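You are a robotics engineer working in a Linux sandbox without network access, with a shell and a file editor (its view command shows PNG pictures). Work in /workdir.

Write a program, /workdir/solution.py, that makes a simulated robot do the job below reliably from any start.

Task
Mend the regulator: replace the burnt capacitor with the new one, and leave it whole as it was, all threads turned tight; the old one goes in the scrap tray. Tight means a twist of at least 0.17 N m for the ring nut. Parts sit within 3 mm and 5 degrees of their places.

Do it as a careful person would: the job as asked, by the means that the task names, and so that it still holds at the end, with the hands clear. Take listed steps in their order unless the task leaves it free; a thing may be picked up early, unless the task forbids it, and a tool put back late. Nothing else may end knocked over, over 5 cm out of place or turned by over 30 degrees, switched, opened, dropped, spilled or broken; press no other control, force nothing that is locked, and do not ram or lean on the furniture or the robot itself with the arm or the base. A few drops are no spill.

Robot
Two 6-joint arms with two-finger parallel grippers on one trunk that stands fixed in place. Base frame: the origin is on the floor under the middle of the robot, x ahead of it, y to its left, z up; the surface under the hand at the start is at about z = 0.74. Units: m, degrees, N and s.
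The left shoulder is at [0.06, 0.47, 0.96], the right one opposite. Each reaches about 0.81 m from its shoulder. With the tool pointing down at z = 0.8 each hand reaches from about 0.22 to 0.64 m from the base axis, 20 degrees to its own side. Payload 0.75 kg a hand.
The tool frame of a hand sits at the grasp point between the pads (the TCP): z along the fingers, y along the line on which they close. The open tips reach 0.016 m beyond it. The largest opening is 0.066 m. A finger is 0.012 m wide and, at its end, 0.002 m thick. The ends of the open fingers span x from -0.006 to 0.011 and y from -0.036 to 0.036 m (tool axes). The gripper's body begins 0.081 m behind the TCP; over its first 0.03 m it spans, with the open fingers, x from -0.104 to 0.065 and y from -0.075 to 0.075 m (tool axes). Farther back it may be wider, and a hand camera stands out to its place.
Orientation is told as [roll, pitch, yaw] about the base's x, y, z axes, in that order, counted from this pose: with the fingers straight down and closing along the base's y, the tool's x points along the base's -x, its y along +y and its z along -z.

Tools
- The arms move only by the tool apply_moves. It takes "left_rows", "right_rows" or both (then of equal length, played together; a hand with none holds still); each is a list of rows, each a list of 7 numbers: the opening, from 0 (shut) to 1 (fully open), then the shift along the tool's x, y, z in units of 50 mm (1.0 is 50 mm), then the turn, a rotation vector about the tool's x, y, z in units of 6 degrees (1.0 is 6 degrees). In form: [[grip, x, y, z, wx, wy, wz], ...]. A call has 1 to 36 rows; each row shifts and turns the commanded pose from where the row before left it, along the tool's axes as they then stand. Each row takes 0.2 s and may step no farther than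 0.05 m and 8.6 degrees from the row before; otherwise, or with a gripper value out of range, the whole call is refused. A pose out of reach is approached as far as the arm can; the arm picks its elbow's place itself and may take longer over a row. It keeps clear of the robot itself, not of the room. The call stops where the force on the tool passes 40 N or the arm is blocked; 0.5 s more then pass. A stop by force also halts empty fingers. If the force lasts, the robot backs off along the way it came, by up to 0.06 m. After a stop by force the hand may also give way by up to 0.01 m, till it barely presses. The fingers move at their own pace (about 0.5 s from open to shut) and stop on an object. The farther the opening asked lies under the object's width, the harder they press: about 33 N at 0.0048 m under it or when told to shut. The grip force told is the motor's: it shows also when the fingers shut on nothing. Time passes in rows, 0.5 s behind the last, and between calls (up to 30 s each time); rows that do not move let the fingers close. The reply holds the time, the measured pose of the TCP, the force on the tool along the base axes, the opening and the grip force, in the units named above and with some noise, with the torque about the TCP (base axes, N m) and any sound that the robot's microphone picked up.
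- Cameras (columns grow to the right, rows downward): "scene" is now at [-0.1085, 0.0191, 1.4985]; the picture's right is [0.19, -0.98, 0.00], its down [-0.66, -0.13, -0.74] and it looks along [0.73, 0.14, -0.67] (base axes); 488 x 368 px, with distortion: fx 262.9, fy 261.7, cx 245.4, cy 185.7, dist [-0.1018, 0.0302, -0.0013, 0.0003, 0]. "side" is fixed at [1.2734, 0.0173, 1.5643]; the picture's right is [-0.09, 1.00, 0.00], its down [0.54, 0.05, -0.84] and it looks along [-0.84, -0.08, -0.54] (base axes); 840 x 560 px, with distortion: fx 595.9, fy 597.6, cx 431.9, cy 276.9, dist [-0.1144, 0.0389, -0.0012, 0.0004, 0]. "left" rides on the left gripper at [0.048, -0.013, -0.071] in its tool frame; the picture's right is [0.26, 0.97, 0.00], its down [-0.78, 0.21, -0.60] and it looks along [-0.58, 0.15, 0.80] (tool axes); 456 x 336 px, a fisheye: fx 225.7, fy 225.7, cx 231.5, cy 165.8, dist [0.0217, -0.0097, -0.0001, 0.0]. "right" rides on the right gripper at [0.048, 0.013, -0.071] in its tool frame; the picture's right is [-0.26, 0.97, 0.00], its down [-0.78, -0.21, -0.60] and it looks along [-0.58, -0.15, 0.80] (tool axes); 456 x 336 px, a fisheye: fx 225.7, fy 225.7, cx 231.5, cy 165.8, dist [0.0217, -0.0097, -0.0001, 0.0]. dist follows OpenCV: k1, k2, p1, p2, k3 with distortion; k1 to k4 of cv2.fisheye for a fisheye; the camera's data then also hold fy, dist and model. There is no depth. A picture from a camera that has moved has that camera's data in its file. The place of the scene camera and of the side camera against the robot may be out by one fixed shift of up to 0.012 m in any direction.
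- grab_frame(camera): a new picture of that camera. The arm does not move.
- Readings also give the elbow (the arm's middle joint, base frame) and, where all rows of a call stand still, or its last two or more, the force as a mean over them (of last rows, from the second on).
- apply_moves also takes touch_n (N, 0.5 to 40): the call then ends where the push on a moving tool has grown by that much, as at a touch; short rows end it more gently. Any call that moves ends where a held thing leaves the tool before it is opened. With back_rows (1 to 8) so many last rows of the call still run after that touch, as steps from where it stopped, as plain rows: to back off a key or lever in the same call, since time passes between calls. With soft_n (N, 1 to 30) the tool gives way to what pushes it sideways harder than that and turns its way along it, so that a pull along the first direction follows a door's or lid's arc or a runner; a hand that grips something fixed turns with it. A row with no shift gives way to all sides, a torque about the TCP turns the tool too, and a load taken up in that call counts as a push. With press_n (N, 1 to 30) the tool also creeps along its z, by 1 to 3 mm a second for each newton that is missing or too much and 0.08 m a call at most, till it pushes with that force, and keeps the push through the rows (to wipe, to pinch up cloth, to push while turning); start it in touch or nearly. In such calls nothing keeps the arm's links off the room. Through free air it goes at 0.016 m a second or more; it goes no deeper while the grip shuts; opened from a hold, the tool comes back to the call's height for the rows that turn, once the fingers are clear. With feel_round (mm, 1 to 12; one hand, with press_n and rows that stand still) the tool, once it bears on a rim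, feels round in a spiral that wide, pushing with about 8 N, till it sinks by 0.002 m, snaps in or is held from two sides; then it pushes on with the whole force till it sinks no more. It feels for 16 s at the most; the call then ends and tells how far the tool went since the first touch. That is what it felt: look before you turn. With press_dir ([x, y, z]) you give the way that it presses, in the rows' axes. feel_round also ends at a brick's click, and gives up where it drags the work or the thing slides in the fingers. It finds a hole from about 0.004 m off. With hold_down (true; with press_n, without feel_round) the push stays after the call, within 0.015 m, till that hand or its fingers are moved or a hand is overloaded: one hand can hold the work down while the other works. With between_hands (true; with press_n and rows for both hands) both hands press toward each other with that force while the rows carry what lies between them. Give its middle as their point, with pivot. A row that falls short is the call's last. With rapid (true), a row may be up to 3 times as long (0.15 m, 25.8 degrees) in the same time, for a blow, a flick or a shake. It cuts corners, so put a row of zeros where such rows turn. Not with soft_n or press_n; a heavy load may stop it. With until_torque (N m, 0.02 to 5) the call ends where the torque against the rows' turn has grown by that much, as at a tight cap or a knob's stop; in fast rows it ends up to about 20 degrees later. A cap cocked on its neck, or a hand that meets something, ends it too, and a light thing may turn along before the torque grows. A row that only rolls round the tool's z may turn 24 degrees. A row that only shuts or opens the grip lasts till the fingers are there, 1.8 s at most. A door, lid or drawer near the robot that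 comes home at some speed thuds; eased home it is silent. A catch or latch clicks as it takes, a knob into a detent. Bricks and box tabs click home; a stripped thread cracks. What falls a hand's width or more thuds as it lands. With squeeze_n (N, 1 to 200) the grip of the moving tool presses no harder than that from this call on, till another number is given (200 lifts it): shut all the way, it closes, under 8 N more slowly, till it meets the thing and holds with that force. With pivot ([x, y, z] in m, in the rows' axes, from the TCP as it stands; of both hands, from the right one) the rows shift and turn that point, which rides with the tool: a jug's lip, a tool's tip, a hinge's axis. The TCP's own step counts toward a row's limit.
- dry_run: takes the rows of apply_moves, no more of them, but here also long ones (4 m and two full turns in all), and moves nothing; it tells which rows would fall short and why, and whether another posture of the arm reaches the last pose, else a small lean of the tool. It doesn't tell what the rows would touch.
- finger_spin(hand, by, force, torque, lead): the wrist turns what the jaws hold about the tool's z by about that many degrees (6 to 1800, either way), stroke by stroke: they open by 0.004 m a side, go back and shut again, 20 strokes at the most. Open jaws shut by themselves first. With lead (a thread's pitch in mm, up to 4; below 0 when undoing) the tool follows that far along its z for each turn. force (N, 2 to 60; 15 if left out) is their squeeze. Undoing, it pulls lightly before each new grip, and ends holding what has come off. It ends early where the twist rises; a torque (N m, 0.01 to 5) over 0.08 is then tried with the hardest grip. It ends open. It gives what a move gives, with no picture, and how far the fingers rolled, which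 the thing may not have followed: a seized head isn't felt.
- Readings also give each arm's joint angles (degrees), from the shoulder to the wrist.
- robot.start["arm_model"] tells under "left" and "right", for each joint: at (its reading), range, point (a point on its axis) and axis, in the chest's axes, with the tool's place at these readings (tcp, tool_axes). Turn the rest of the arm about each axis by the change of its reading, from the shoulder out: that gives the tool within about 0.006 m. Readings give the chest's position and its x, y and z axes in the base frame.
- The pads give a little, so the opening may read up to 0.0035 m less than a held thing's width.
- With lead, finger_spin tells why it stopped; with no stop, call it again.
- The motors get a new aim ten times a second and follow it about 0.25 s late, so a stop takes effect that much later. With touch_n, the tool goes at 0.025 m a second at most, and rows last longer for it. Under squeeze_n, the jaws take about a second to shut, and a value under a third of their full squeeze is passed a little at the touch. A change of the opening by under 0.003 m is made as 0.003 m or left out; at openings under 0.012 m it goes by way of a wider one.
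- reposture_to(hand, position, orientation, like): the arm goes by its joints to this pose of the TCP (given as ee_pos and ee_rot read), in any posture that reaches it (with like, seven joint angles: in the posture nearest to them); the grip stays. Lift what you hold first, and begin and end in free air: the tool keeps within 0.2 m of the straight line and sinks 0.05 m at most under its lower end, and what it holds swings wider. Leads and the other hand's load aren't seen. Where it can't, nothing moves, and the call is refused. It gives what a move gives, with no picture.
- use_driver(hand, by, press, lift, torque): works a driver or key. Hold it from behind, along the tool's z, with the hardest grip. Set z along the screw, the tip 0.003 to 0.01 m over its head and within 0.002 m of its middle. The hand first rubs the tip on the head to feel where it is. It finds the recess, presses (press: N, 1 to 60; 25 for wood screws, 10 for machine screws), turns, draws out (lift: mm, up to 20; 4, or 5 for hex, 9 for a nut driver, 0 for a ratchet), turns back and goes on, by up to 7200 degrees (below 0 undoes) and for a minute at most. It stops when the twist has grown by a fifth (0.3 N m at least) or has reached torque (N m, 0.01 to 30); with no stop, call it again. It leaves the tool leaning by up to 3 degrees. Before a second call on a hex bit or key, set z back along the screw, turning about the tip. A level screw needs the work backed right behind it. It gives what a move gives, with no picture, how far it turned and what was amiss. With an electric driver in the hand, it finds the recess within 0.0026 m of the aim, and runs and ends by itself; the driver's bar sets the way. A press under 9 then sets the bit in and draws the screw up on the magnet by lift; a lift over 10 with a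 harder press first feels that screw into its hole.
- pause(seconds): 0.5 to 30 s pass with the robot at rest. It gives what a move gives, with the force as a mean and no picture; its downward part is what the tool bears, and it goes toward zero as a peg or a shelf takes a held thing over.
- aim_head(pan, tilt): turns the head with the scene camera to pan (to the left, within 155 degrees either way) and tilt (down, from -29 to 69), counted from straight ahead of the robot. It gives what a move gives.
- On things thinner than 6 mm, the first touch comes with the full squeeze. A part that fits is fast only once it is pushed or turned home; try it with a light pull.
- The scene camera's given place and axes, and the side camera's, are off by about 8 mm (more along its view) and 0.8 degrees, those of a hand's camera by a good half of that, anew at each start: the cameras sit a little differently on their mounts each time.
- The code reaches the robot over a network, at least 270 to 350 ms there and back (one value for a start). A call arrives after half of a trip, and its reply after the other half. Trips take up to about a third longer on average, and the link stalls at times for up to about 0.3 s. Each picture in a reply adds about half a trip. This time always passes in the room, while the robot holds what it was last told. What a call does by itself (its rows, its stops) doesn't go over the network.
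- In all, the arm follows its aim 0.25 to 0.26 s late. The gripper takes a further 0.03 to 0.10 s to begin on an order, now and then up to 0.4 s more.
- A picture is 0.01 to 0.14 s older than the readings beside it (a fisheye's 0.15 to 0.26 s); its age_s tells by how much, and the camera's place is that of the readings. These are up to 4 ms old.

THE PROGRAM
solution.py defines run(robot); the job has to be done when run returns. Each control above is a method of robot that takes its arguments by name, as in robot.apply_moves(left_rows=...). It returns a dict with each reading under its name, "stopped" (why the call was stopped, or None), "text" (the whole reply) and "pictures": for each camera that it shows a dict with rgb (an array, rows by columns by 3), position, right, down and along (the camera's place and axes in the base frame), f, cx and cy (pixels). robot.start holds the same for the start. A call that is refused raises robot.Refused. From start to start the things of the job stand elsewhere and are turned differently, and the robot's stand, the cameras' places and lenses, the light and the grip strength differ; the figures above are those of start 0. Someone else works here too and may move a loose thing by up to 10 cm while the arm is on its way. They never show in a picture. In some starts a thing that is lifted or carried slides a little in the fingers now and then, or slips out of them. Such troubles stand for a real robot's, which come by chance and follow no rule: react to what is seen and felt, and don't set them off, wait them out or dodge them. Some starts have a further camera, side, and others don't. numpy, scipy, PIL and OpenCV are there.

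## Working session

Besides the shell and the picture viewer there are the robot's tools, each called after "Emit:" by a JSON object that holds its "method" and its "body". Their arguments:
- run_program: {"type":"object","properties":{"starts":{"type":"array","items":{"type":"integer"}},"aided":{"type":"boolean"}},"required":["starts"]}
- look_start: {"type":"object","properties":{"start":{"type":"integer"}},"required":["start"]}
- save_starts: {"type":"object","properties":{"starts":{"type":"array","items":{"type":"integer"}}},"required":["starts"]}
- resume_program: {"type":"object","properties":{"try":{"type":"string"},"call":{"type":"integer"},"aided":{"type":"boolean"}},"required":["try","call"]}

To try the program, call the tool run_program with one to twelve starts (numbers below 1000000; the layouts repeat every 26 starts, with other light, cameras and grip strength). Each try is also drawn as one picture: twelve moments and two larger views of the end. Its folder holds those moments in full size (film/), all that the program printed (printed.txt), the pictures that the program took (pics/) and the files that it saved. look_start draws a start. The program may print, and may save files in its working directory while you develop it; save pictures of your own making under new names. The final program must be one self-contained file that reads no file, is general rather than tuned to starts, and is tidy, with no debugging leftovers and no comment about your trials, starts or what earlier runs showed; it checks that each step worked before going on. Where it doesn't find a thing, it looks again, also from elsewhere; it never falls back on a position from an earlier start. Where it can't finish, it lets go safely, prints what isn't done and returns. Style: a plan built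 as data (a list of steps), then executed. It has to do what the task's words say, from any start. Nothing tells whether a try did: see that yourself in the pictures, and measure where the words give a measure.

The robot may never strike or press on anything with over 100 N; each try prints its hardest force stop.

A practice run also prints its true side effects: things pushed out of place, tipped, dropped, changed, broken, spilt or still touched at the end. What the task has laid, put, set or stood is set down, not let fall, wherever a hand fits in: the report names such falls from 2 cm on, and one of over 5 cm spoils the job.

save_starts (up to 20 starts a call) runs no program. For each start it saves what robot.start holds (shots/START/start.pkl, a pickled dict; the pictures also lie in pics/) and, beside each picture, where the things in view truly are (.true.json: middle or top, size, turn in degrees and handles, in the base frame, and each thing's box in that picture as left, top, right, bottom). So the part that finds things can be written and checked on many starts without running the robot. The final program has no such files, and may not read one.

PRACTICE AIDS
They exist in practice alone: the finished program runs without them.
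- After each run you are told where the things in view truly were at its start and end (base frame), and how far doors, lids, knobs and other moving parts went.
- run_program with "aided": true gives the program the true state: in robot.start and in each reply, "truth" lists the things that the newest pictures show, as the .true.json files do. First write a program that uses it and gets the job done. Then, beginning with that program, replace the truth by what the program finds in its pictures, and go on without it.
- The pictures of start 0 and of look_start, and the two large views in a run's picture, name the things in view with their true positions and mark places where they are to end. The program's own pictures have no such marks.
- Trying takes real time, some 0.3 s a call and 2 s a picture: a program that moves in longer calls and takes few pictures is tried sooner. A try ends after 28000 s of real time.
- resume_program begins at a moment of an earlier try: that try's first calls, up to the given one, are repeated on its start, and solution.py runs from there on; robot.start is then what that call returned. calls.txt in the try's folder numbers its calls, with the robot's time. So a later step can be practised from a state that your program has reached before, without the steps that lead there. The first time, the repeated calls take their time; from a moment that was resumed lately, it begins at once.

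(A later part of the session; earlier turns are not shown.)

```bash
cd /workdir; ls; ls dev; wc -l dev/*.py; cat dev/mk.sh
```

```text
dev
old
pics
runs
shots
solution.py
start0
v
b1.py
bundle.py
cams014.pkl
dbg.py
e1.py
e2.py
e3.py
e4.py
e5.py
e6.py
f.sh
f1.py
fing.pkl
fing.py
g.sh
g1.py
harness.py
j1.py
kin0.py
lib0.py
lib1.py
m1.py
mk.sh
mont.py
off.py
show.py
sub.py
t1.py
t10.py
t11.py
t12.py
t13.py
t14.py
t2.py
t20.py
t21.py
t22.py
t23.py
t24.py
t25.py
t26.py
t27.py
t3.py
t30.py
t31.py
t32.py
t4.py
t5.py
t6.py
t7.py
t8.py
t9.py
trk0.py
true028.pkl
v1.py
vis0.py
w1.py
x0.py
x1.py
   191 dev/b1.py
    40 dev/bundle.py
    19 dev/dbg.py
    20 dev/e1.py
    18 dev/e2.py
    19 dev/e3.py
    12 dev/e4.py
    19 dev/e5.py
    13 dev/e6.py
    58 dev/f1.py
    71 dev/fing.py
   100 dev/g1.py
   108 dev/harness.py
   510 dev/j1.py
    29 dev/kin0.py
    44 dev/lib0.py
    38 dev/lib1.py
   188 dev/m1.py
    11 dev/mont.py
    23 dev/off.py
    14 dev/show.py
     6 dev/sub.py
     7 dev/t1.py
    16 dev/t10.py
    30 dev/t11.py
    11 dev/t12.py
    11 dev/t13.py
    16 dev/t14.py
    13 dev/t2.py
    20 dev/t20.py
    18 dev/t21.py
    15 dev/t22.py
    50 dev/t23.py
    15 dev/t24.py
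    15 dev/t25.py
    16 dev/t26.py
    14 dev/t27.py
    11 dev/t3.py
    25 dev/t30.py
    13 dev/t31.py
    10 dev/t32.py
     9 dev/t4.py
    26 dev/t5.py
    10 dev/t6.py
    27 dev/t7.py
    23 dev/t8.py
    14 dev/t9.py
    60 dev/trk0.py
   319 dev/v1.py
    39 dev/vis0.py
   101 dev/w1.py
    66 dev/x0.py
     4 dev/x1.py
  2575 total
cd /workdir/dev; cat g1.py v1.py f1.py m1.py w1.py b1.py j1.py harness.py "$@" > ../solution.py
```

```bash
cd /workdir/dev; cat g1.py v1.py
```

```text
import copy
import itertools

import cv2
import numpy as np
from scipy.ndimage import map_coordinates
from scipy.spatial.transform import Rotation

MM = 0.001
UP = np.array([0.0, 0.0, 1.0])


# ---------------------------------------------------------------- poses (4 x 4 matrices)

def frame(p=(0, 0, 0), R=np.eye(3)):
    T = np.eye(4)
    T[:3, :3], T[:3, 3] = R, p
    return T


def shift(x=0.0, y=0.0, z=0.0):
    return frame((x, y, z))


def turn(axis, degrees):
    return frame(R=Rotation.from_euler(axis, degrees, degrees=True).as_matrix())


def inv(T):
    return frame(-T[:3, :3].T @ T[:3, 3], T[:3, :3].T)


def apply(T, points):
    return np.asarray(points) @ T[:3, :3].T + T[:3, 3]


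def unit(v):
    return v / (np.linalg.norm(v, axis=-1, keepdims=True) + 1e-12)


def rotvec(R):
    return Rotation.from_matrix(R).as_rotvec()


def nudged(T, d):
    """T shifted by d[:3] and turned by d[3:] about its own origin, both in the outer axes."""
    return frame(T[:3, 3] + d[:3], Rotation.from_rotvec(d[3:]).as_matrix() @ T[:3, :3])


def between(A, B):
    """The nudge that takes A to B."""
    return np.r_[B[:3, 3] - A[:3, 3], rotvec(B[:3, :3] @ A[:3, :3].T)]


def gap(A, B):
    """Distance (m) and angle (degrees) between two poses."""
    d = between(A, B)
    return np.linalg.norm(d[:3]), np.degrees(np.linalg.norm(d[3:]))


def yaw_of(T):
    return np.degrees(np.arctan2(T[1, 0] - T[0, 1], T[0, 0] + T[1, 1]))


def tilt_of(T):
    return np.degrees(np.arccos(np.clip(T[2, 2], -1, 1)))


def standing(x, y, z, yaw):
    return shift(x, y, z) @ turn('z', yaw)


def wrap(degrees, period=360.0):
    return (degrees + period / 2) % period - period / 2


def nearest_rotation(M):
    u, _, vt = np.linalg.svd(np.asarray(M, float))
    return u @ vt


def spread(mm, degrees):
    """Standard deviations of a pose, as a nudge."""
    return np.r_[np.broadcast_to(mm, 3) * MM, np.radians(np.broadcast_to(degrees, 3))]


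def variance(*spreads):
    return np.diag(np.concatenate(spreads) ** 2)


def up(pose, mm):
    return shift(z=mm * MM) @ pose


def slid(A, B):
    """A, slid and turned on a level surface to lie as near to B as it can."""
    return nudged(A, between(A, B) * [1, 1, 0, 0, 0, 1])


DOWN = frame(R=np.diag([-1.0, 1.0, -1.0]))


# ---------------------------------------------------------------- pictures

def features(rgb):
    """Log brightness and two log colour ratios; shadows hardly change the ratios."""
    v = np.log(np.asarray(rgb, np.float32) + 20.0)
    return np.stack([v.mean(-1), 4 * (v[..., 0] - v[..., 1]), 3 * (v[..., 1] - v[..., 2])], -1)


COLOURS = {
    'unknown': (128, 128, 128), 'table': (200, 170, 128), 'board': (150, 126, 110), 'cream': (215, 213, 185),
    'slate': (80, 84, 92), 'black': (42, 42, 44), 'brass': (175, 135, 55), 'red': (200, 52, 52),
    'green': (58, 118, 78), 'white': (225, 223, 210), 'blue': (45, 85, 160), 'steel': (150, 150, 150),
    'board edge': (110, 88, 62), 'brown': (125, 82, 58), 'polished brass': (215, 185, 90), 'gloss': (42, 42, 44),
    'hole': (105, 88, 62), 'ink': (150, 150, 135), 'red ink': (210, 160, 140),
}
GLARE = {'polished brass': (235, 232, 220), 'gloss': (130, 130, 140)}
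MATERIALS = list(COLOURS)
SHADES = features([(colour, GLARE.get(name, colour)) for name, colour in COLOURS.items()])


class Picture:
    def __init__(self, data):
        self.data = data
        self.rgb = np.asarray(data['rgb'])
        self.size = self.rgb.shape[:2]
        self.smooth = cv2.GaussianBlur(self.rgb.astype(np.float32), (0, 0), 0.7)
        self.told = frame(data['position'], nearest_rotation(np.array([data[k] for k in ('right', 'down', 'along')]).T))
        self.blocked = np.zeros(self.size, bool)
        if data['model'] == 'fisheye':
            v, u = np.indices(self.size)
            self.blocked = np.hypot(u - data['cx'], v - data['cy']) > 1.04 * data['f']

    def project(self, X):
        """Pixels of points that are given in the camera's axes."""
        d, k = self.data, self.data['dist']
        if d['model'] == 'fisheye':
            r = np.hypot(X[..., 0], X[..., 1]) + 1e-12
            th = np.arctan2(r, X[..., 2])
            t2 = np.minimum(th * th, 3.0)
            s = th * (1 + t2 * (k[0] + t2 * (k[1] + t2 * (k[2] + t2 * k[3])))) / r
            a, b = X[..., 0] * s, X[..., 1] * s
        else:
            z = np.maximum(X[..., 2], 1e-3)
            x, y = X[..., 0] / z, X[..., 1] / z
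            r2 = np.minimum(x * x + y * y, 4.0)
            s = 1 + r2 * (k[0] + r2 * (k[1] + r2 * k[4]))
            a = x * s + 2 * k[2] * x * y + k[3] * (r2 + 2 * x * x)
            b = y * s + k[2] * (r2 + 2 * y * y) + 2 * k[3] * x * y
        return np.stack([d['f'] * a + d['cx'], d['fy'] * b + d['cy']], -1)

    def open_at(self, uv):
        """Which pixels lie inside the picture and clear of the fingers."""
        u, v = np.round(uv[..., 0]).astype(int), np.round(uv[..., 1]).astype(int)
        inside = (u > 2) & (u < self.size[1] - 3) & (v > 2) & (v < self.size[0] - 3)
        return inside & ~self.blocked[np.where(inside, v, 0), np.where(inside, u, 0)]

    def hiding(self, hulls):
        """This picture with the convex hulls of some sets of points (in the camera's axes) blocked out."""
        mask, t = np.zeros(self.size, np.uint8), np.linspace(0, 1, 6)[:, None, None, None]
        for corners in hulls:
            points = (corners[None, :, None] * t + corners[None, None, :] * (1 - t)).reshape(-1, 3)
            points = points[points[:, 2] > 0.005]
            if len(points):
                cv2.fillConvexPoly(mask, cv2.convexHull(np.round(self.project(points)).astype(np.int32)), 1)
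        pic = copy.copy(self)
        pic.blocked = self.blocked | (cv2.dilate(mask, np.ones((5, 5), np.uint8)) > 0)
        return pic

    def sample(self, uv):
        flat = uv.reshape(-1, uv.shape[-2], 2).astype(np.float32)
        return cv2.remap(self.smooth, flat, None, cv2.INTER_LINEAR, borderMode=cv2.BORDER_REPLICATE).reshape(*uv.shape[:-1], 3)


# ---------------------------------------------------------------- shapes (sizes in mm)

def corners(lo, hi):
    return np.array(list(itertools.product(*zip(lo, hi))))


class Box:
    """A block. Its edges are sampled every step (never, if that is 0), leaving out rounded corners."""

    def __init__(self, x, y, z, material, step=3.0, sides=None, corner=0.0):
        self.lo, self.hi = np.array([x, y, z], float).T * MM
        self.materials = np.array([MATERIALS.index(m) for m in (sides or material, sides or material, material)])
        points, along = [np.zeros((0, 3))], [np.zeros((0, 3))]
        for a in range(0 if not step else 2 if corner else 3):
            lo, hi = self.lo[a] + corner * MM, self.hi[a] - corner * MM
            n = max(1, int((hi - lo) / (step * MM)))
            for i in (self.lo, self.hi):
                for j in (self.lo, self.hi):
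                    p = np.empty((n, 3))
                    p[:, a] = lo + (np.arange(n) + 0.5) / n * (hi - lo)
                    p[:, (a + 1) % 3], p[:, (a + 2) % 3] = i[(a + 1) % 3], j[(a + 2) % 3]
                    points.append(p)
                    along.append(np.tile(np.eye(3)[a], (n, 1)))
        self.points, self.along = np.vstack(points), np.vstack(along)

    def edges(self, eye):
        return self.points, self.along

    def hit(self, eye, rays):
        rays = np.where(abs(rays) < 1e-9, 1e-9, rays)
        a, b = (self.lo - eye) / rays, (self.hi - eye) / rays
        near = np.minimum(a, b)
        t = near.max(1)
        return np.where((t < np.maximum(a, b).min(1)) & (t > 0), t, np.inf), near.argmax(1)


class Drum:
    """An upright cylinder."""

    def __init__(self, radius, z, material, step=1.5, x=0.0, sides=None):
        self.centre, self.radius, self.z = np.array([x, 0.0]) * MM, radius * MM, np.array(z, float) * MM
        self.materials, self.step = np.array([MATERIALS.index(m) for m in (sides or material, sides or material, material)]), step

    def edges(self, eye):
        if not self.step:
            return np.zeros((0, 3)), np.zeros((0, 3))
        n = max(8, int(2 * np.pi * self.radius / (self.step * MM)))
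        m = max(1, int((self.z[1] - self.z[0]) / (self.step * MM)))
        ring = np.arange(n) * 2 * np.pi / n
        d = eye[:2] - self.centre
        side = np.arctan2(d[1], d[0]) + np.array([-1, 1]) * np.arccos(min(1.0, self.radius / (np.hypot(*d) + 1e-9)))
        a = np.r_[ring, ring, np.repeat(side, m)]
        z = np.r_[np.repeat(self.z, n), np.tile(self.z[0] + (np.arange(m) + 0.5) / m * (self.z[1] - self.z[0]), 2)]
        along = np.c_[-np.sin(a), np.cos(a), 0 * a]
        along[2 * n:] = UP
        return np.c_[self.centre + self.radius * np.c_[np.cos(a), np.sin(a)], z], along

    def hit(self, eye, rays):
        o = eye[:2] - self.centre
        a, b = (rays[:, :2] ** 2).sum(1) + 1e-12, rays[:, :2] @ o
        disc = b * b - a * (o @ o - self.radius ** 2)
        root = np.sqrt(np.maximum(disc, 0))
        caps = (self.z - eye[2]) / np.where(abs(rays[:, 2:]) < 1e-9, 1e-9, rays[:, 2:])
        wall = (-b - root) / a
        t = np.maximum(wall, caps.min(1))
        inside = (disc > 0) & (t < np.minimum((-b + root) / a, caps.max(1))) & (t > 0)
        return np.where(inside, t, np.inf), np.where(wall == t, 0, 2)


class Placed:
    """A shape at a pose within a larger whole."""

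    def __init__(self, shape, pose):
        self.shape, self.pose, self.back, self.materials = shape, pose, inv(pose), shape.materials

    def edges(self, eye):
        points, along = self.shape.edges(apply(self.back, eye))
        return apply(self.pose, points), along @ self.pose[:3, :3].T

    def hit(self, eye, rays):
        return self.shape.hit(apply(self.back, eye), rays @ self.pose[:3, :3])


def cast(scene, eye, rays):
    """Range, material and a face number of what each ray meets first. A scene is a list of (shapes, pose)."""
    depth, material, face = np.full(len(rays), np.inf), np.zeros(len(rays), int), np.zeros(len(rays), int)
    for shapes, pose in scene:
        o, r = apply(inv(pose), eye), rays @ pose[:3, :3]
        for shape in shapes:
            t, f = shape.hit(o, r)
            nearer = t < depth
            depth[nearer], material[nearer], face[nearer] = t[nearer], shape.materials[f[nearer]], f[nearer]
    return depth, material, face


# ---------------------------------------------------------------- finding things by their edges

def outline(pic, camera, shapes, pose, scene, clip=True):
    """The edge points of some shapes that the camera should see, in the shapes' axes, with the way that
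    they run and the change of colour across them, without and with glare (zero where it isn't known)."""
    eye = camera[:3, 3]
    parts = [s.edges(apply(inv(pose), eye)) for s in shapes]
    P, D = np.vstack([p for p, _ in parts]), np.vstack([d for _, d in parts])
    if clip:
        keep = pic.open_at(pic.project(apply(inv(camera) @ pose, P)))
        P, D = P[keep], D[keep]
    if not len(P):
        return P, D, np.zeros((0, 2, 3))
    rays = apply(pose, P) - eye
    dist = np.linalg.norm(rays, axis=1)
    rays = unit(rays)
    across = np.cross(rays, D @ pose[:3, :3].T)
    n, wide = len(P), 1.2 / pic.data['f'] * unit(across)
    depth, material, face = (v.reshape(3, n) for v in cast(scene, eye, np.vstack([rays + wide, rays - wide, rays])))
    jump = abs(np.minimum(depth[0], 9) - np.minimum(depth[1], 9)) > 0.03 * dist
    step = (material[0] != material[1]) | (face[0] != face[1]) | jump
    keep = (depth[2] > dist - 0.7 * MM) & step & (np.linalg.norm(across, axis=1) > 0.15) & (depth[:2].min(0) > 0.9 * dist)
    change = (SHADES[material[0]] - SHADES[material[1]]) * (material[:2] > 0).all(0)[:, None, None]
    return P[keep], D[keep], change[keep]


def image_edges(pic, T, P, D):
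    """Pixels, tangents and normals of edge points under the pose T (shapes in the camera's axes)."""
    X = apply(T, P)
    uv = pic.project(X)
    tangent = unit(pic.project(X + 1e-4 * D @ T[:3, :3].T) - uv)
    return uv, tangent, np.c_[-tangent[:, 1], tangent[:, 0]]


def likeness(step, change):
    """How much a measured colour step looks like the edge that is expected: 0 to 1."""
    step, size = step[..., None, :], np.linalg.norm(change, axis=-1)
    along = (step * unit(change)).sum(-1)
    cosine = along / (np.linalg.norm(step, axis=-1) + 1e-6)
    known = np.tanh(np.maximum(along, 0) / (0.1 + 0.25 * size)) * np.clip(cosine / 0.6, 0, 1)
    return np.where(size > 0, known, 0.5 * np.tanh(abs(step[..., 0]) / 0.12)).max(-1)


def match_edges(pic, uv, tangent, normal, change, reach):
    """For each point, the best edge within reach along its normal: its place in the picture and its likeness."""
    s = np.arange(-2 * reach - 4, 2 * reach + 5) / 2
    line = uv[:, None] + s[None, :, None] * normal[:, None]
    colour = sum(pic.sample(line + k * tangent[:, None]) for k in (-1.3, 0, 1.3)) / 3
    shade = features(colour)
    like = likeness(shade[:, 8:] - shade[:, :-8], change[:, None]) * pic.open_at(line[:, 4:-4])
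    strength = np.linalg.norm(colour[:, 4:-2] - colour[:, 2:-4], axis=-1)
    mid, s, rows = strength[:, 1:-1], s[4:-4], np.arange(len(uv))
    like = like * ((mid >= strength[:, 2:]) & (mid > strength[:, :-2]))
    i = (like * np.sqrt(mid / (mid.max(1, keepdims=True) + 1e-6)) * np.exp(-0.5 * (s / reach) ** 2)).argmax(1)
    a, b, c = (strength[rows, i + k] for k in range(3))
    offset = s[i] + 0.5 * np.clip(0.5 * (a - c) / np.minimum(a - 2 * b + c, -1e-9), -1, 1)
    return uv + offset[:, None] * normal, like[rows, i]


def agreement(pic, camera, shapes, pose, scene):
    """How well the picture bears out some shapes at a pose (0 to 1).
    Edges of every direction have to agree, so that a thing that has slid along its length scores low."""
    P, D, change = outline(pic, camera, shapes, pose, scene)
    if len(P) < 12:
        return 0.0
    uv, tangent, normal = image_edges(pic, inv(camera) @ pose, P, D)
    target, like = match_edges(pic, uv, tangent, normal, change, 2)
    hit = like * np.exp(-0.5 * ((target - uv) ** 2).sum(1) / 1.2 ** 2)
    glare = (pic.sample(uv[:, None] + [[-2], [2]] * normal[:, None])[..., 1] > 232).all(1)
    best = np.maximum(hit, np.where(glare, 0.25, np.where(change[:, 0].any(1), 1.0, 0.5)))
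    angles = np.arange(12) * np.pi / 12
    share = (normal @ [np.cos(angles), np.sin(angles)]) ** 4 + 0.02
    return float((hit.sum() / best.sum() + (hit @ share / (best @ share)).min()) / 2)


class Fit:
    """One rigid thing in a fit: its shapes, its pose, and where it was believed to be."""

    def __init__(self, shapes, pose):
        self.shapes, self.pose, self.prior = shapes, pose, pose


def refine(pic, tool, mount, things, cov, backdrop, reaches):
    """Moves the tool (a Fit that carries the camera at mount) and the things till their edges lie on the picture's.
    Takes the covariance of their poses, and gives what is left of it."""
    fits, weight = [tool] + things, np.linalg.inv(cov)
    for reach in reaches:
        scene = [(t.shapes, t.pose) for t in things] + backdrop
        found = []
        for t in things:
            P, D, change = outline(pic, tool.pose @ mount, t.shapes, t.pose, scene)
            if len(P):
                uv, tangent, normal = image_edges(pic, inv(tool.pose @ mount) @ t.pose, P, D)
                found.append((t, P, normal, *match_edges(pic, uv, tangent, normal, change, reach)))
        for _ in range(3):
            A, b = weight.copy(), weight @ np.concatenate([between(f.pose, f.prior) for f in fits])
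            view = inv(tool.pose @ mount)
            for t, P, normal, target, like in found:
                W = apply(t.pose, P)
                uv = pic.project(apply(view, W))
                miss = ((target - uv) * normal).sum(1)
                g = np.stack([((pic.project(apply(view, W + 1e-5 * e)) - uv) * normal).sum(1) / 1e-5 for e in np.eye(3)], 1)
                J, k = np.zeros((len(P), len(b))), 6 * fits.index(t)
                J[:, :6] = -np.c_[g, np.cross(W - tool.pose[:3, 3], g)]
                J[:, k:k + 6] = np.c_[g, np.cross(W - t.pose[:3, 3], g)]
                w = like ** 2 / (1 + (miss / (0.3 * reach)) ** 2) / (0.75 * reach) ** 2
                A += J.T @ (J * w[:, None])
                b += J.T @ (w * miss)
            cov = np.linalg.inv(A)
            for f, d in zip(fits, (cov @ b).reshape(-1, 6)):
                f.pose = nudged(f.pose, d)
    return cov


def scan(pic, camera, shapes, around, radius, swing, backdrop, allowed, count=4):
    """Scores and likeliest poses of a thing at allowed places within a radius and a swing of yaw (degrees) of a pose."""
    eye, view = camera[:3, 3], inv(camera)
    far = np.linalg.norm(around[:3, 3] - eye)
    size = max(np.linalg.norm(s.edges(eye)[0][:, :2], axis=1).max(initial=0) for s in shapes)
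    pixels = np.clip(0.3 * size * pic.data['f'] / far, 1.5, 3.5)
    fine, shade = pixels * far / pic.data['f'], features(cv2.GaussianBlur(pic.smooth, (0, 0), 0.3 * pixels))
    n = int(np.ceil(min(radius, 0.15 * far) / fine))
    square = lambda k: np.mgrid[-k:k + 1, -k:k + 1].reshape(2, -1).T
    offsets, tile = fine * square(n), fine * (2 * n + 1)
    turns = int(np.radians(swing) * size / fine)
    found = []
    for centre in tile * square(int(round(radius / tile))):
        moves = centre + offsets
        moves = moves[(np.linalg.norm(moves, axis=1) <= radius) & allowed(around[:3, 3] + moves @ np.eye(2, 3))]
        outlined = None
        for yaw in np.linspace(-swing, swing, 2 * turns + 3)[1:-1] if len(moves) else []:
            pose = nudged(around, np.r_[centre, 0, 0, 0, np.radians(yaw)])
            if outlined is None or yaw > outlined + 25:
                edges = outline(pic, camera, shapes, pose, [(shapes, pose)] + backdrop, clip=False)
                known = np.flatnonzero(edges[2][:, 0].any(1))
                P, D, change = (e[known[::len(known) // 70 + 1]] for e in edges)
                outlined = yaw
            if len(P) < 12:
                continue
            normal = 0.7 * pixels * image_edges(pic, view @ pose, P, D)[2]
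            uv = pic.project((apply(view @ pose, P) + ((moves - centre) @ view[:3, :2].T)[:, None]).astype(np.float32))
            sides = [cv2.remap(shade, (uv + k * normal).astype(np.float32), None, cv2.INTER_NEAREST) for k in (1, -1)]
            score = np.where(pic.open_at(uv), likeness(sides[0] - sides[1], change), 0.2).mean(1)
            found += [(score[i], nudged(pose, np.r_[moves[i] - centre, 0, 0, 0, 0])) for i in np.argsort(score)[-2:]]
    best = []
    for score, pose in sorted(found, key=lambda f: -f[0])[:200]:
        if len(best) < count and all(gap(pose, b)[0] > 2.5 * fine for _, b in best):
            best.append((score, pose))
    return best
```

```bash
cd /workdir/dev; cat f1.py m1.py
```

```text
# ---------------------------------------------------------------- the fingers in a hand's own camera

# Corners of a finger in the tool's axes (mm), y counted from its pad: far edge, tip, near edge.
FINGER_LINES = [((-21.1, 5.6, -40.0), (-0.9, 0.0, 16.0), 24), ((-0.9, 0.0, 16.0), (8.7, 0.1, 16.1), 5),
                ((8.7, 2.1, 16.3), (15.1, 15.3, -15.0), 14)]
FINGER_HULLS = [
    [(-0.9, 0, 16), (8.7, 0, 16.2), (8.7, 2.1, 16.3), (-29, 7, -60), (-29, 22, -60), (15.5, 3.2, -17), (15.5, 16, -17),
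     (15.5, 7, -54), (15.5, 20, -54)],
    [(16 + 9 * np.cos(a), y, -39 + 9 * np.sin(a)) for a in np.arange(12) * np.pi / 6 for y in (4, 23.5)]
    + [(x, y, -66) for x in (-20, 22) for y in (7, 25)],
]


def finger_edges(width):
    P, D = [], []
    for side in (-1, 1):
        for a, b, n in FINGER_LINES:
            a, b = np.array(a) * MM, np.array(b) * MM
            margin = min(0.25, 2 * MM / np.linalg.norm(b - a))
            P.append((a + np.linspace(margin, 1 - margin, n)[:, None] * (b - a) + [0, width / 2, 0]) * [1, side, 1])
            D.append(np.tile(unit(b - a) * [1, side, 1] * side, (n, 1)))
    return np.vstack(P), np.vstack(D)


def finger_hulls(width):
    return [(np.array(hull) * MM + [0, width / 2, 0]) * [1, side, 1] for side in (-1, 1) for hull in FINGER_HULLS]


def without_fingers(pic, mount, width):
    return pic.hiding(apply(inv(mount), hull) for hull in finger_hulls(width))


def fit_mount(pic, nominal, width):
    """Where the camera sits on the tool, from the outlines of the dark fingers. Also gives the share that matched."""
    P, D = finger_edges(width)
    value = cv2.GaussianBlur(pic.rgb.max(2).astype(np.float32), (0, 0), 0.7)
    weight, mount, rows = spread(4.5, 0.4) ** -2.0, nominal, np.arange(len(P))
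    for reach in (36, 20, 10, 5, 3):
        uv, _, normal = image_edges(pic, inv(mount), P, D)
        s = np.arange(-reach - 3, reach + 3.01, 0.25)
        line = uv[:, None] - s[None, :, None] * normal[:, None]
        profile = map_coordinates(value, [line[..., 1], line[..., 0]], order=1, mode='nearest')
        rise = profile[:, 8:] - profile[:, :-8]
        inside = np.pad(profile, ((0, 0), (8, 0)), mode='edge')[:, :rise.shape[1]]
        score = rise * np.clip((100 - inside) / 30, 0.01, 1)
        i = np.clip(score.argmax(1), 2, rise.shape[1] - 3)
        a, b, c = rise[rows, i - 2], rise[rows, i], rise[rows, i + 2]
        offset = s[i + 4] + 0.5 * np.clip(0.5 * (a - c) / np.minimum(a - 2 * b + c, -1e-9), -1, 1)
        target, like = uv - offset[:, None] * normal, np.clip(score[rows, i] / 25, 0, 1)
        for soften in (4, 2, 1, 1):
            uv = pic.project(apply(inv(mount), P))
            miss = ((target - uv) * normal).sum(1)
            J = np.stack([((pic.project(apply(inv(nudged(mount, 1e-5 * e)), P)) - uv) * normal).sum(1) / 1e-5 for e in np.eye(6)], 1)
            w = like / (1 + (miss / (0.12 * reach * soften)) ** 2) / (0.15 * reach) ** 2
            mount = nudged(mount, np.linalg.solve(J.T @ (J * w[:, None]) + np.diag(weight), J.T @ (w * miss) + weight * between(mount, nominal)))
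    return mount, float((like * (abs(miss) < 0.8)).mean())


# ---------------------------------------------------------------- arms

JOINTS = [0, 1, 3, 4, 5, 6]
WRIST, REACH = 0.2, 0.57
OPENING = 0.066
GIVE = np.radians([0.3, 0.32, 0.28, 0.4, 0.4, 0.0])
DRAG = np.radians([[-0.04, -1.07, -0.38, -0.04, -0.1, 0.0], [0.04, 0.59, 0.35, 0.04, 0.1, 0.0]])


class Arm:
    """The kinematics of one arm."""

    def __init__(self, start, side):
        model = start['arm_model'][side]
        chest = frame(start['chest position'], nearest_rotation(np.array(start['chest axes']).T))
        self.at, self.range = np.radians(model['at'])[JOINTS], np.radians(model['range'])[JOINTS]
        self.points = apply(chest, np.array(model['point'])[JOINTS])
        self.axes = unit(np.array(model['axis'])[JOINTS]) @ chest[:3, :3].T
        self.tool = chest @ frame(model['tcp'], nearest_rotation(np.array(model['tool_axes']).T))
        self.shoulder = self.points[1]

    def chain(self, q):
        """The tool's pose and its Jacobian."""
        R, t, axes, points = np.eye(3), np.zeros(3), np.empty((6, 3)), np.empty((6, 3))
        for j in range(6):
            axes[j], points[j] = R @ self.axes[j], R @ self.points[j] + t
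            R = R @ cv2.Rodrigues(self.axes[j] * (q[j] - self.at[j]))[0]
            t = points[j] - R @ self.points[j]
        T = frame(t, R) @ self.tool
        return T, np.vstack([np.cross(axes, T[:3, 3] - points).T, axes.T])

    def forward(self, q):
        return self.chain(q)[0]

    def solve(self, T, q):
        for _ in range(25):
            now, J = self.chain(q)
            miss = between(now, T)
            if abs(miss).max() < 2e-6:
                break
            step = np.linalg.solve(J.T @ J + 1e-5 * np.eye(6), J.T @ miss)
            q = q + step * min(1.0, 0.3 / abs(step).max())
        return q

    def stretch(self, T):
        """How far the wrist is from the shoulder with the tool at T."""
        return np.linalg.norm(apply(T, [0, 0, -WRIST]) - self.shoulder)


def line(A, B, step, degrees=5.5):
    """Poses on the straight way from A to B, without A."""
    dist, angle = gap(A, B)
    n = max(1, int(np.ceil(max(dist / step, angle / degrees))))
    return [nudged(A, between(A, B) * (i + 1) / n) for i in range(n)]


class Hand:
    """Moves one hand to true poses, making up for the joints' friction and for the errors of their readings.
    skew holds those errors as all pictures so far tell them, offset as the last picture does."""

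    def __init__(self, link, start, side):
        self.link, self.side, self.arm = link, side, Arm(start, side)
        self.offset, self.skew, self.looked = np.zeros(6), np.zeros(6), False
        self.drag, self.grip = DRAG.copy(), 1.0
        self.update(start)
        pic = Picture(start['pictures'][side])
        self.mount = fit_mount(pic, inv(self.read) @ pic.told, self.width)[0]

    def update(self, reply):
        value = lambda name: np.array(reply[f'{self.side}_{name}'], float)
        self.read = frame(value('ee_pos'), Rotation.from_euler('xyz', value('ee_rot'), degrees=True).as_matrix()) @ DOWN
        self.q = self.arm.solve(self.read, np.radians(value('joint angles'))[JOINTS])
        self.force, self.torque = value('wrist_force'), value('ft_torque')
        self.width, self.squeeze = float(value('width')), float(value('grasp_force'))

    @property
    def pose(self):
        return self.arm.forward(self.q + self.offset)

    def posture(self, pose):
        """The joint angles for a pose, with the elbow up and the wrist bent down."""
        q = self.arm.solve(pose, np.radians([45, 35, 80, 0, 60, 0]))
        if q[4] < 0:
            q = self.arm.solve(pose, q * [1, 1, 1, 1, -1, 1] + [0, 0, 0, np.pi, 0, np.pi])
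        return wrap(q - self.offset, 2 * np.pi)

    def strain(self, pose):
        """Above 1 where a pose is out of reach, too near the end of a joint's range or has the wrist nearly straight."""
        q = self.posture(pose)
        room = np.minimum(q - self.arm.range[:, 0], self.arm.range[:, 1] - q).min()
        return max(self.arm.stretch(pose) / REACH, 1.1 - room, 1.25 - q[4])

    def halfway(self, pose):
        """A pose between the present one and another, turned the way round that the wrist can follow."""
        return frame((self.pose[:3, 3] + pose[:3, 3]) / 2, self.arm.forward((self.q + self.posture(pose)) / 2 + self.offset)[:3, :3])

    def lead(self):
        """How far each joint's aim lies beyond the joint, judged by its motor's torque."""
        T, J = self.arm.chain(self.q)
        lever = J[:3, :3].T - np.cross(J[3:, :3].T, WRIST * T[:3, 2])
        return -GIVE * np.r_[lever @ self.force, J[3:, 3:].T @ self.torque]

    def rows(self, path, grip, push):
        """Rows that take the hand along a path of true poses and end with a push, and each joint's last travel."""
        q, lead = self.q, self.lead()
        aims, travel = [self.arm.forward(q + lead)], np.zeros(6)
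        for i, pose in enumerate(path):
            step = self.arm.solve(pose, q + self.offset) - self.offset - q
            travel = np.where(step * travel > 0, travel + step, step)
            lead = lead + (np.where(step > 0, self.drag[1], self.drag[0]) - lead) * np.minimum(0.85, abs(travel) / np.radians(0.15))
            if i == 0:
                aims += line(aims[-1], self.arm.forward(q + lead), 0.04)
            q = q + step
            aims += line(aims[-1], self.arm.forward(q + lead), 0.048, 8.0)
        if push is not None:
            strain = GIVE * (self.arm.chain(q)[1][:3].T @ push)
            lead = lead + (np.where(strain > 0, self.drag[1], self.drag[0]) - lead) * np.minimum(1, abs(strain) / np.radians(0.3))
            aims += line(aims[-1], self.arm.forward(q + lead + strain), 0.005)
        return steps(aims, grip), travel

    def send(self, rows, **options):
        for i in range(0, len(rows), 36):
            reply = self.link.call('apply_moves', **{self.side + '_rows': rows[i:i + 36]}, **options)
            if reply['stopped']:
                break
        self.grip = rows[-1][0]
        return reply['stopped']

    def move(self, *poses, grip=None, step=0.03, push=None, **options):
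        """Goes through the poses; tells why it was stopped, if it was."""
        path = [self.pose]
        for pose in poses:
            path += line(path[-1], pose, step)
        rows, travel = self.rows(path[1:], self.grip if grip is None else grip, push)
        stopped = self.send(rows + [row(rows[-1][0])] * 2, **options)
        if not stopped and not options and push is None:
            seen = np.clip(self.lead(), DRAG[0] - np.radians(0.5), DRAG[1] + np.radians(0.5))
            for k, moved in enumerate((travel < -np.radians(1), travel > np.radians(1))):
                self.drag[k, 1:3] += 0.5 * (moved * (seen - self.drag[k]))[1:3]
        return stopped

    def settle(self, pose, mm=0.8, tries=5, **options):
        """Goes to a pose and corrects till the hand reads it."""
        for _ in range(tries):
            stopped = self.move(pose, **options)
            dist, angle = gap(self.pose, pose)
            if stopped or (dist < mm * MM and angle < 0.6 * mm):
                break
        return stopped

    def ease(self):
        """Takes the strain out of the joints, so that the hand doesn't jump when it lets go."""
        aim = self.arm.forward(self.q + self.lead())
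        return self.send(steps([aim] + line(aim, self.arm.forward(self.q), 0.01), self.grip))

    def roll(self, degrees, **options):
        """Rolls about the tool's own axis, clockwise as seen from the wrist."""
        n = int(abs(degrees) / 20.1) + 1
        return self.send([row(self.grip, spin=(0, 0, np.radians(degrees) / n))] * n, **options)

    def fingers(self, width, **options):
        return self.send([row(min(1.0, width / OPENING))], **options)


def row(grip, move=(0, 0, 0), spin=(0, 0, 0)):
    return [float(v) for v in (grip, *np.divide(move, 0.05), *np.degrees(spin) / 6)]


def steps(aims, grip):
    return [row(grip, s[:3, 3], rotvec(s[:3, :3])) for s in (inv(a) @ b for a, b in zip(aims, aims[1:]))]


class Link:
    """Passes calls to the robot and their readings to the hands."""

    def __init__(self, robot):
        self.robot, self.heard = robot, ''
        self.hands = [Hand(self, robot.start, side) for side in ('left', 'right')]

    def call(self, name, **arguments):
        reply = getattr(self.robot, name)(**arguments)
        self.heard = ' '.join(line for line in reply['text'].splitlines() if line.startswith('heard'))
        for hand in self.hands:
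            if hand.side + '_ee_pos' in reply:
                hand.update(reply)
        return reply
```

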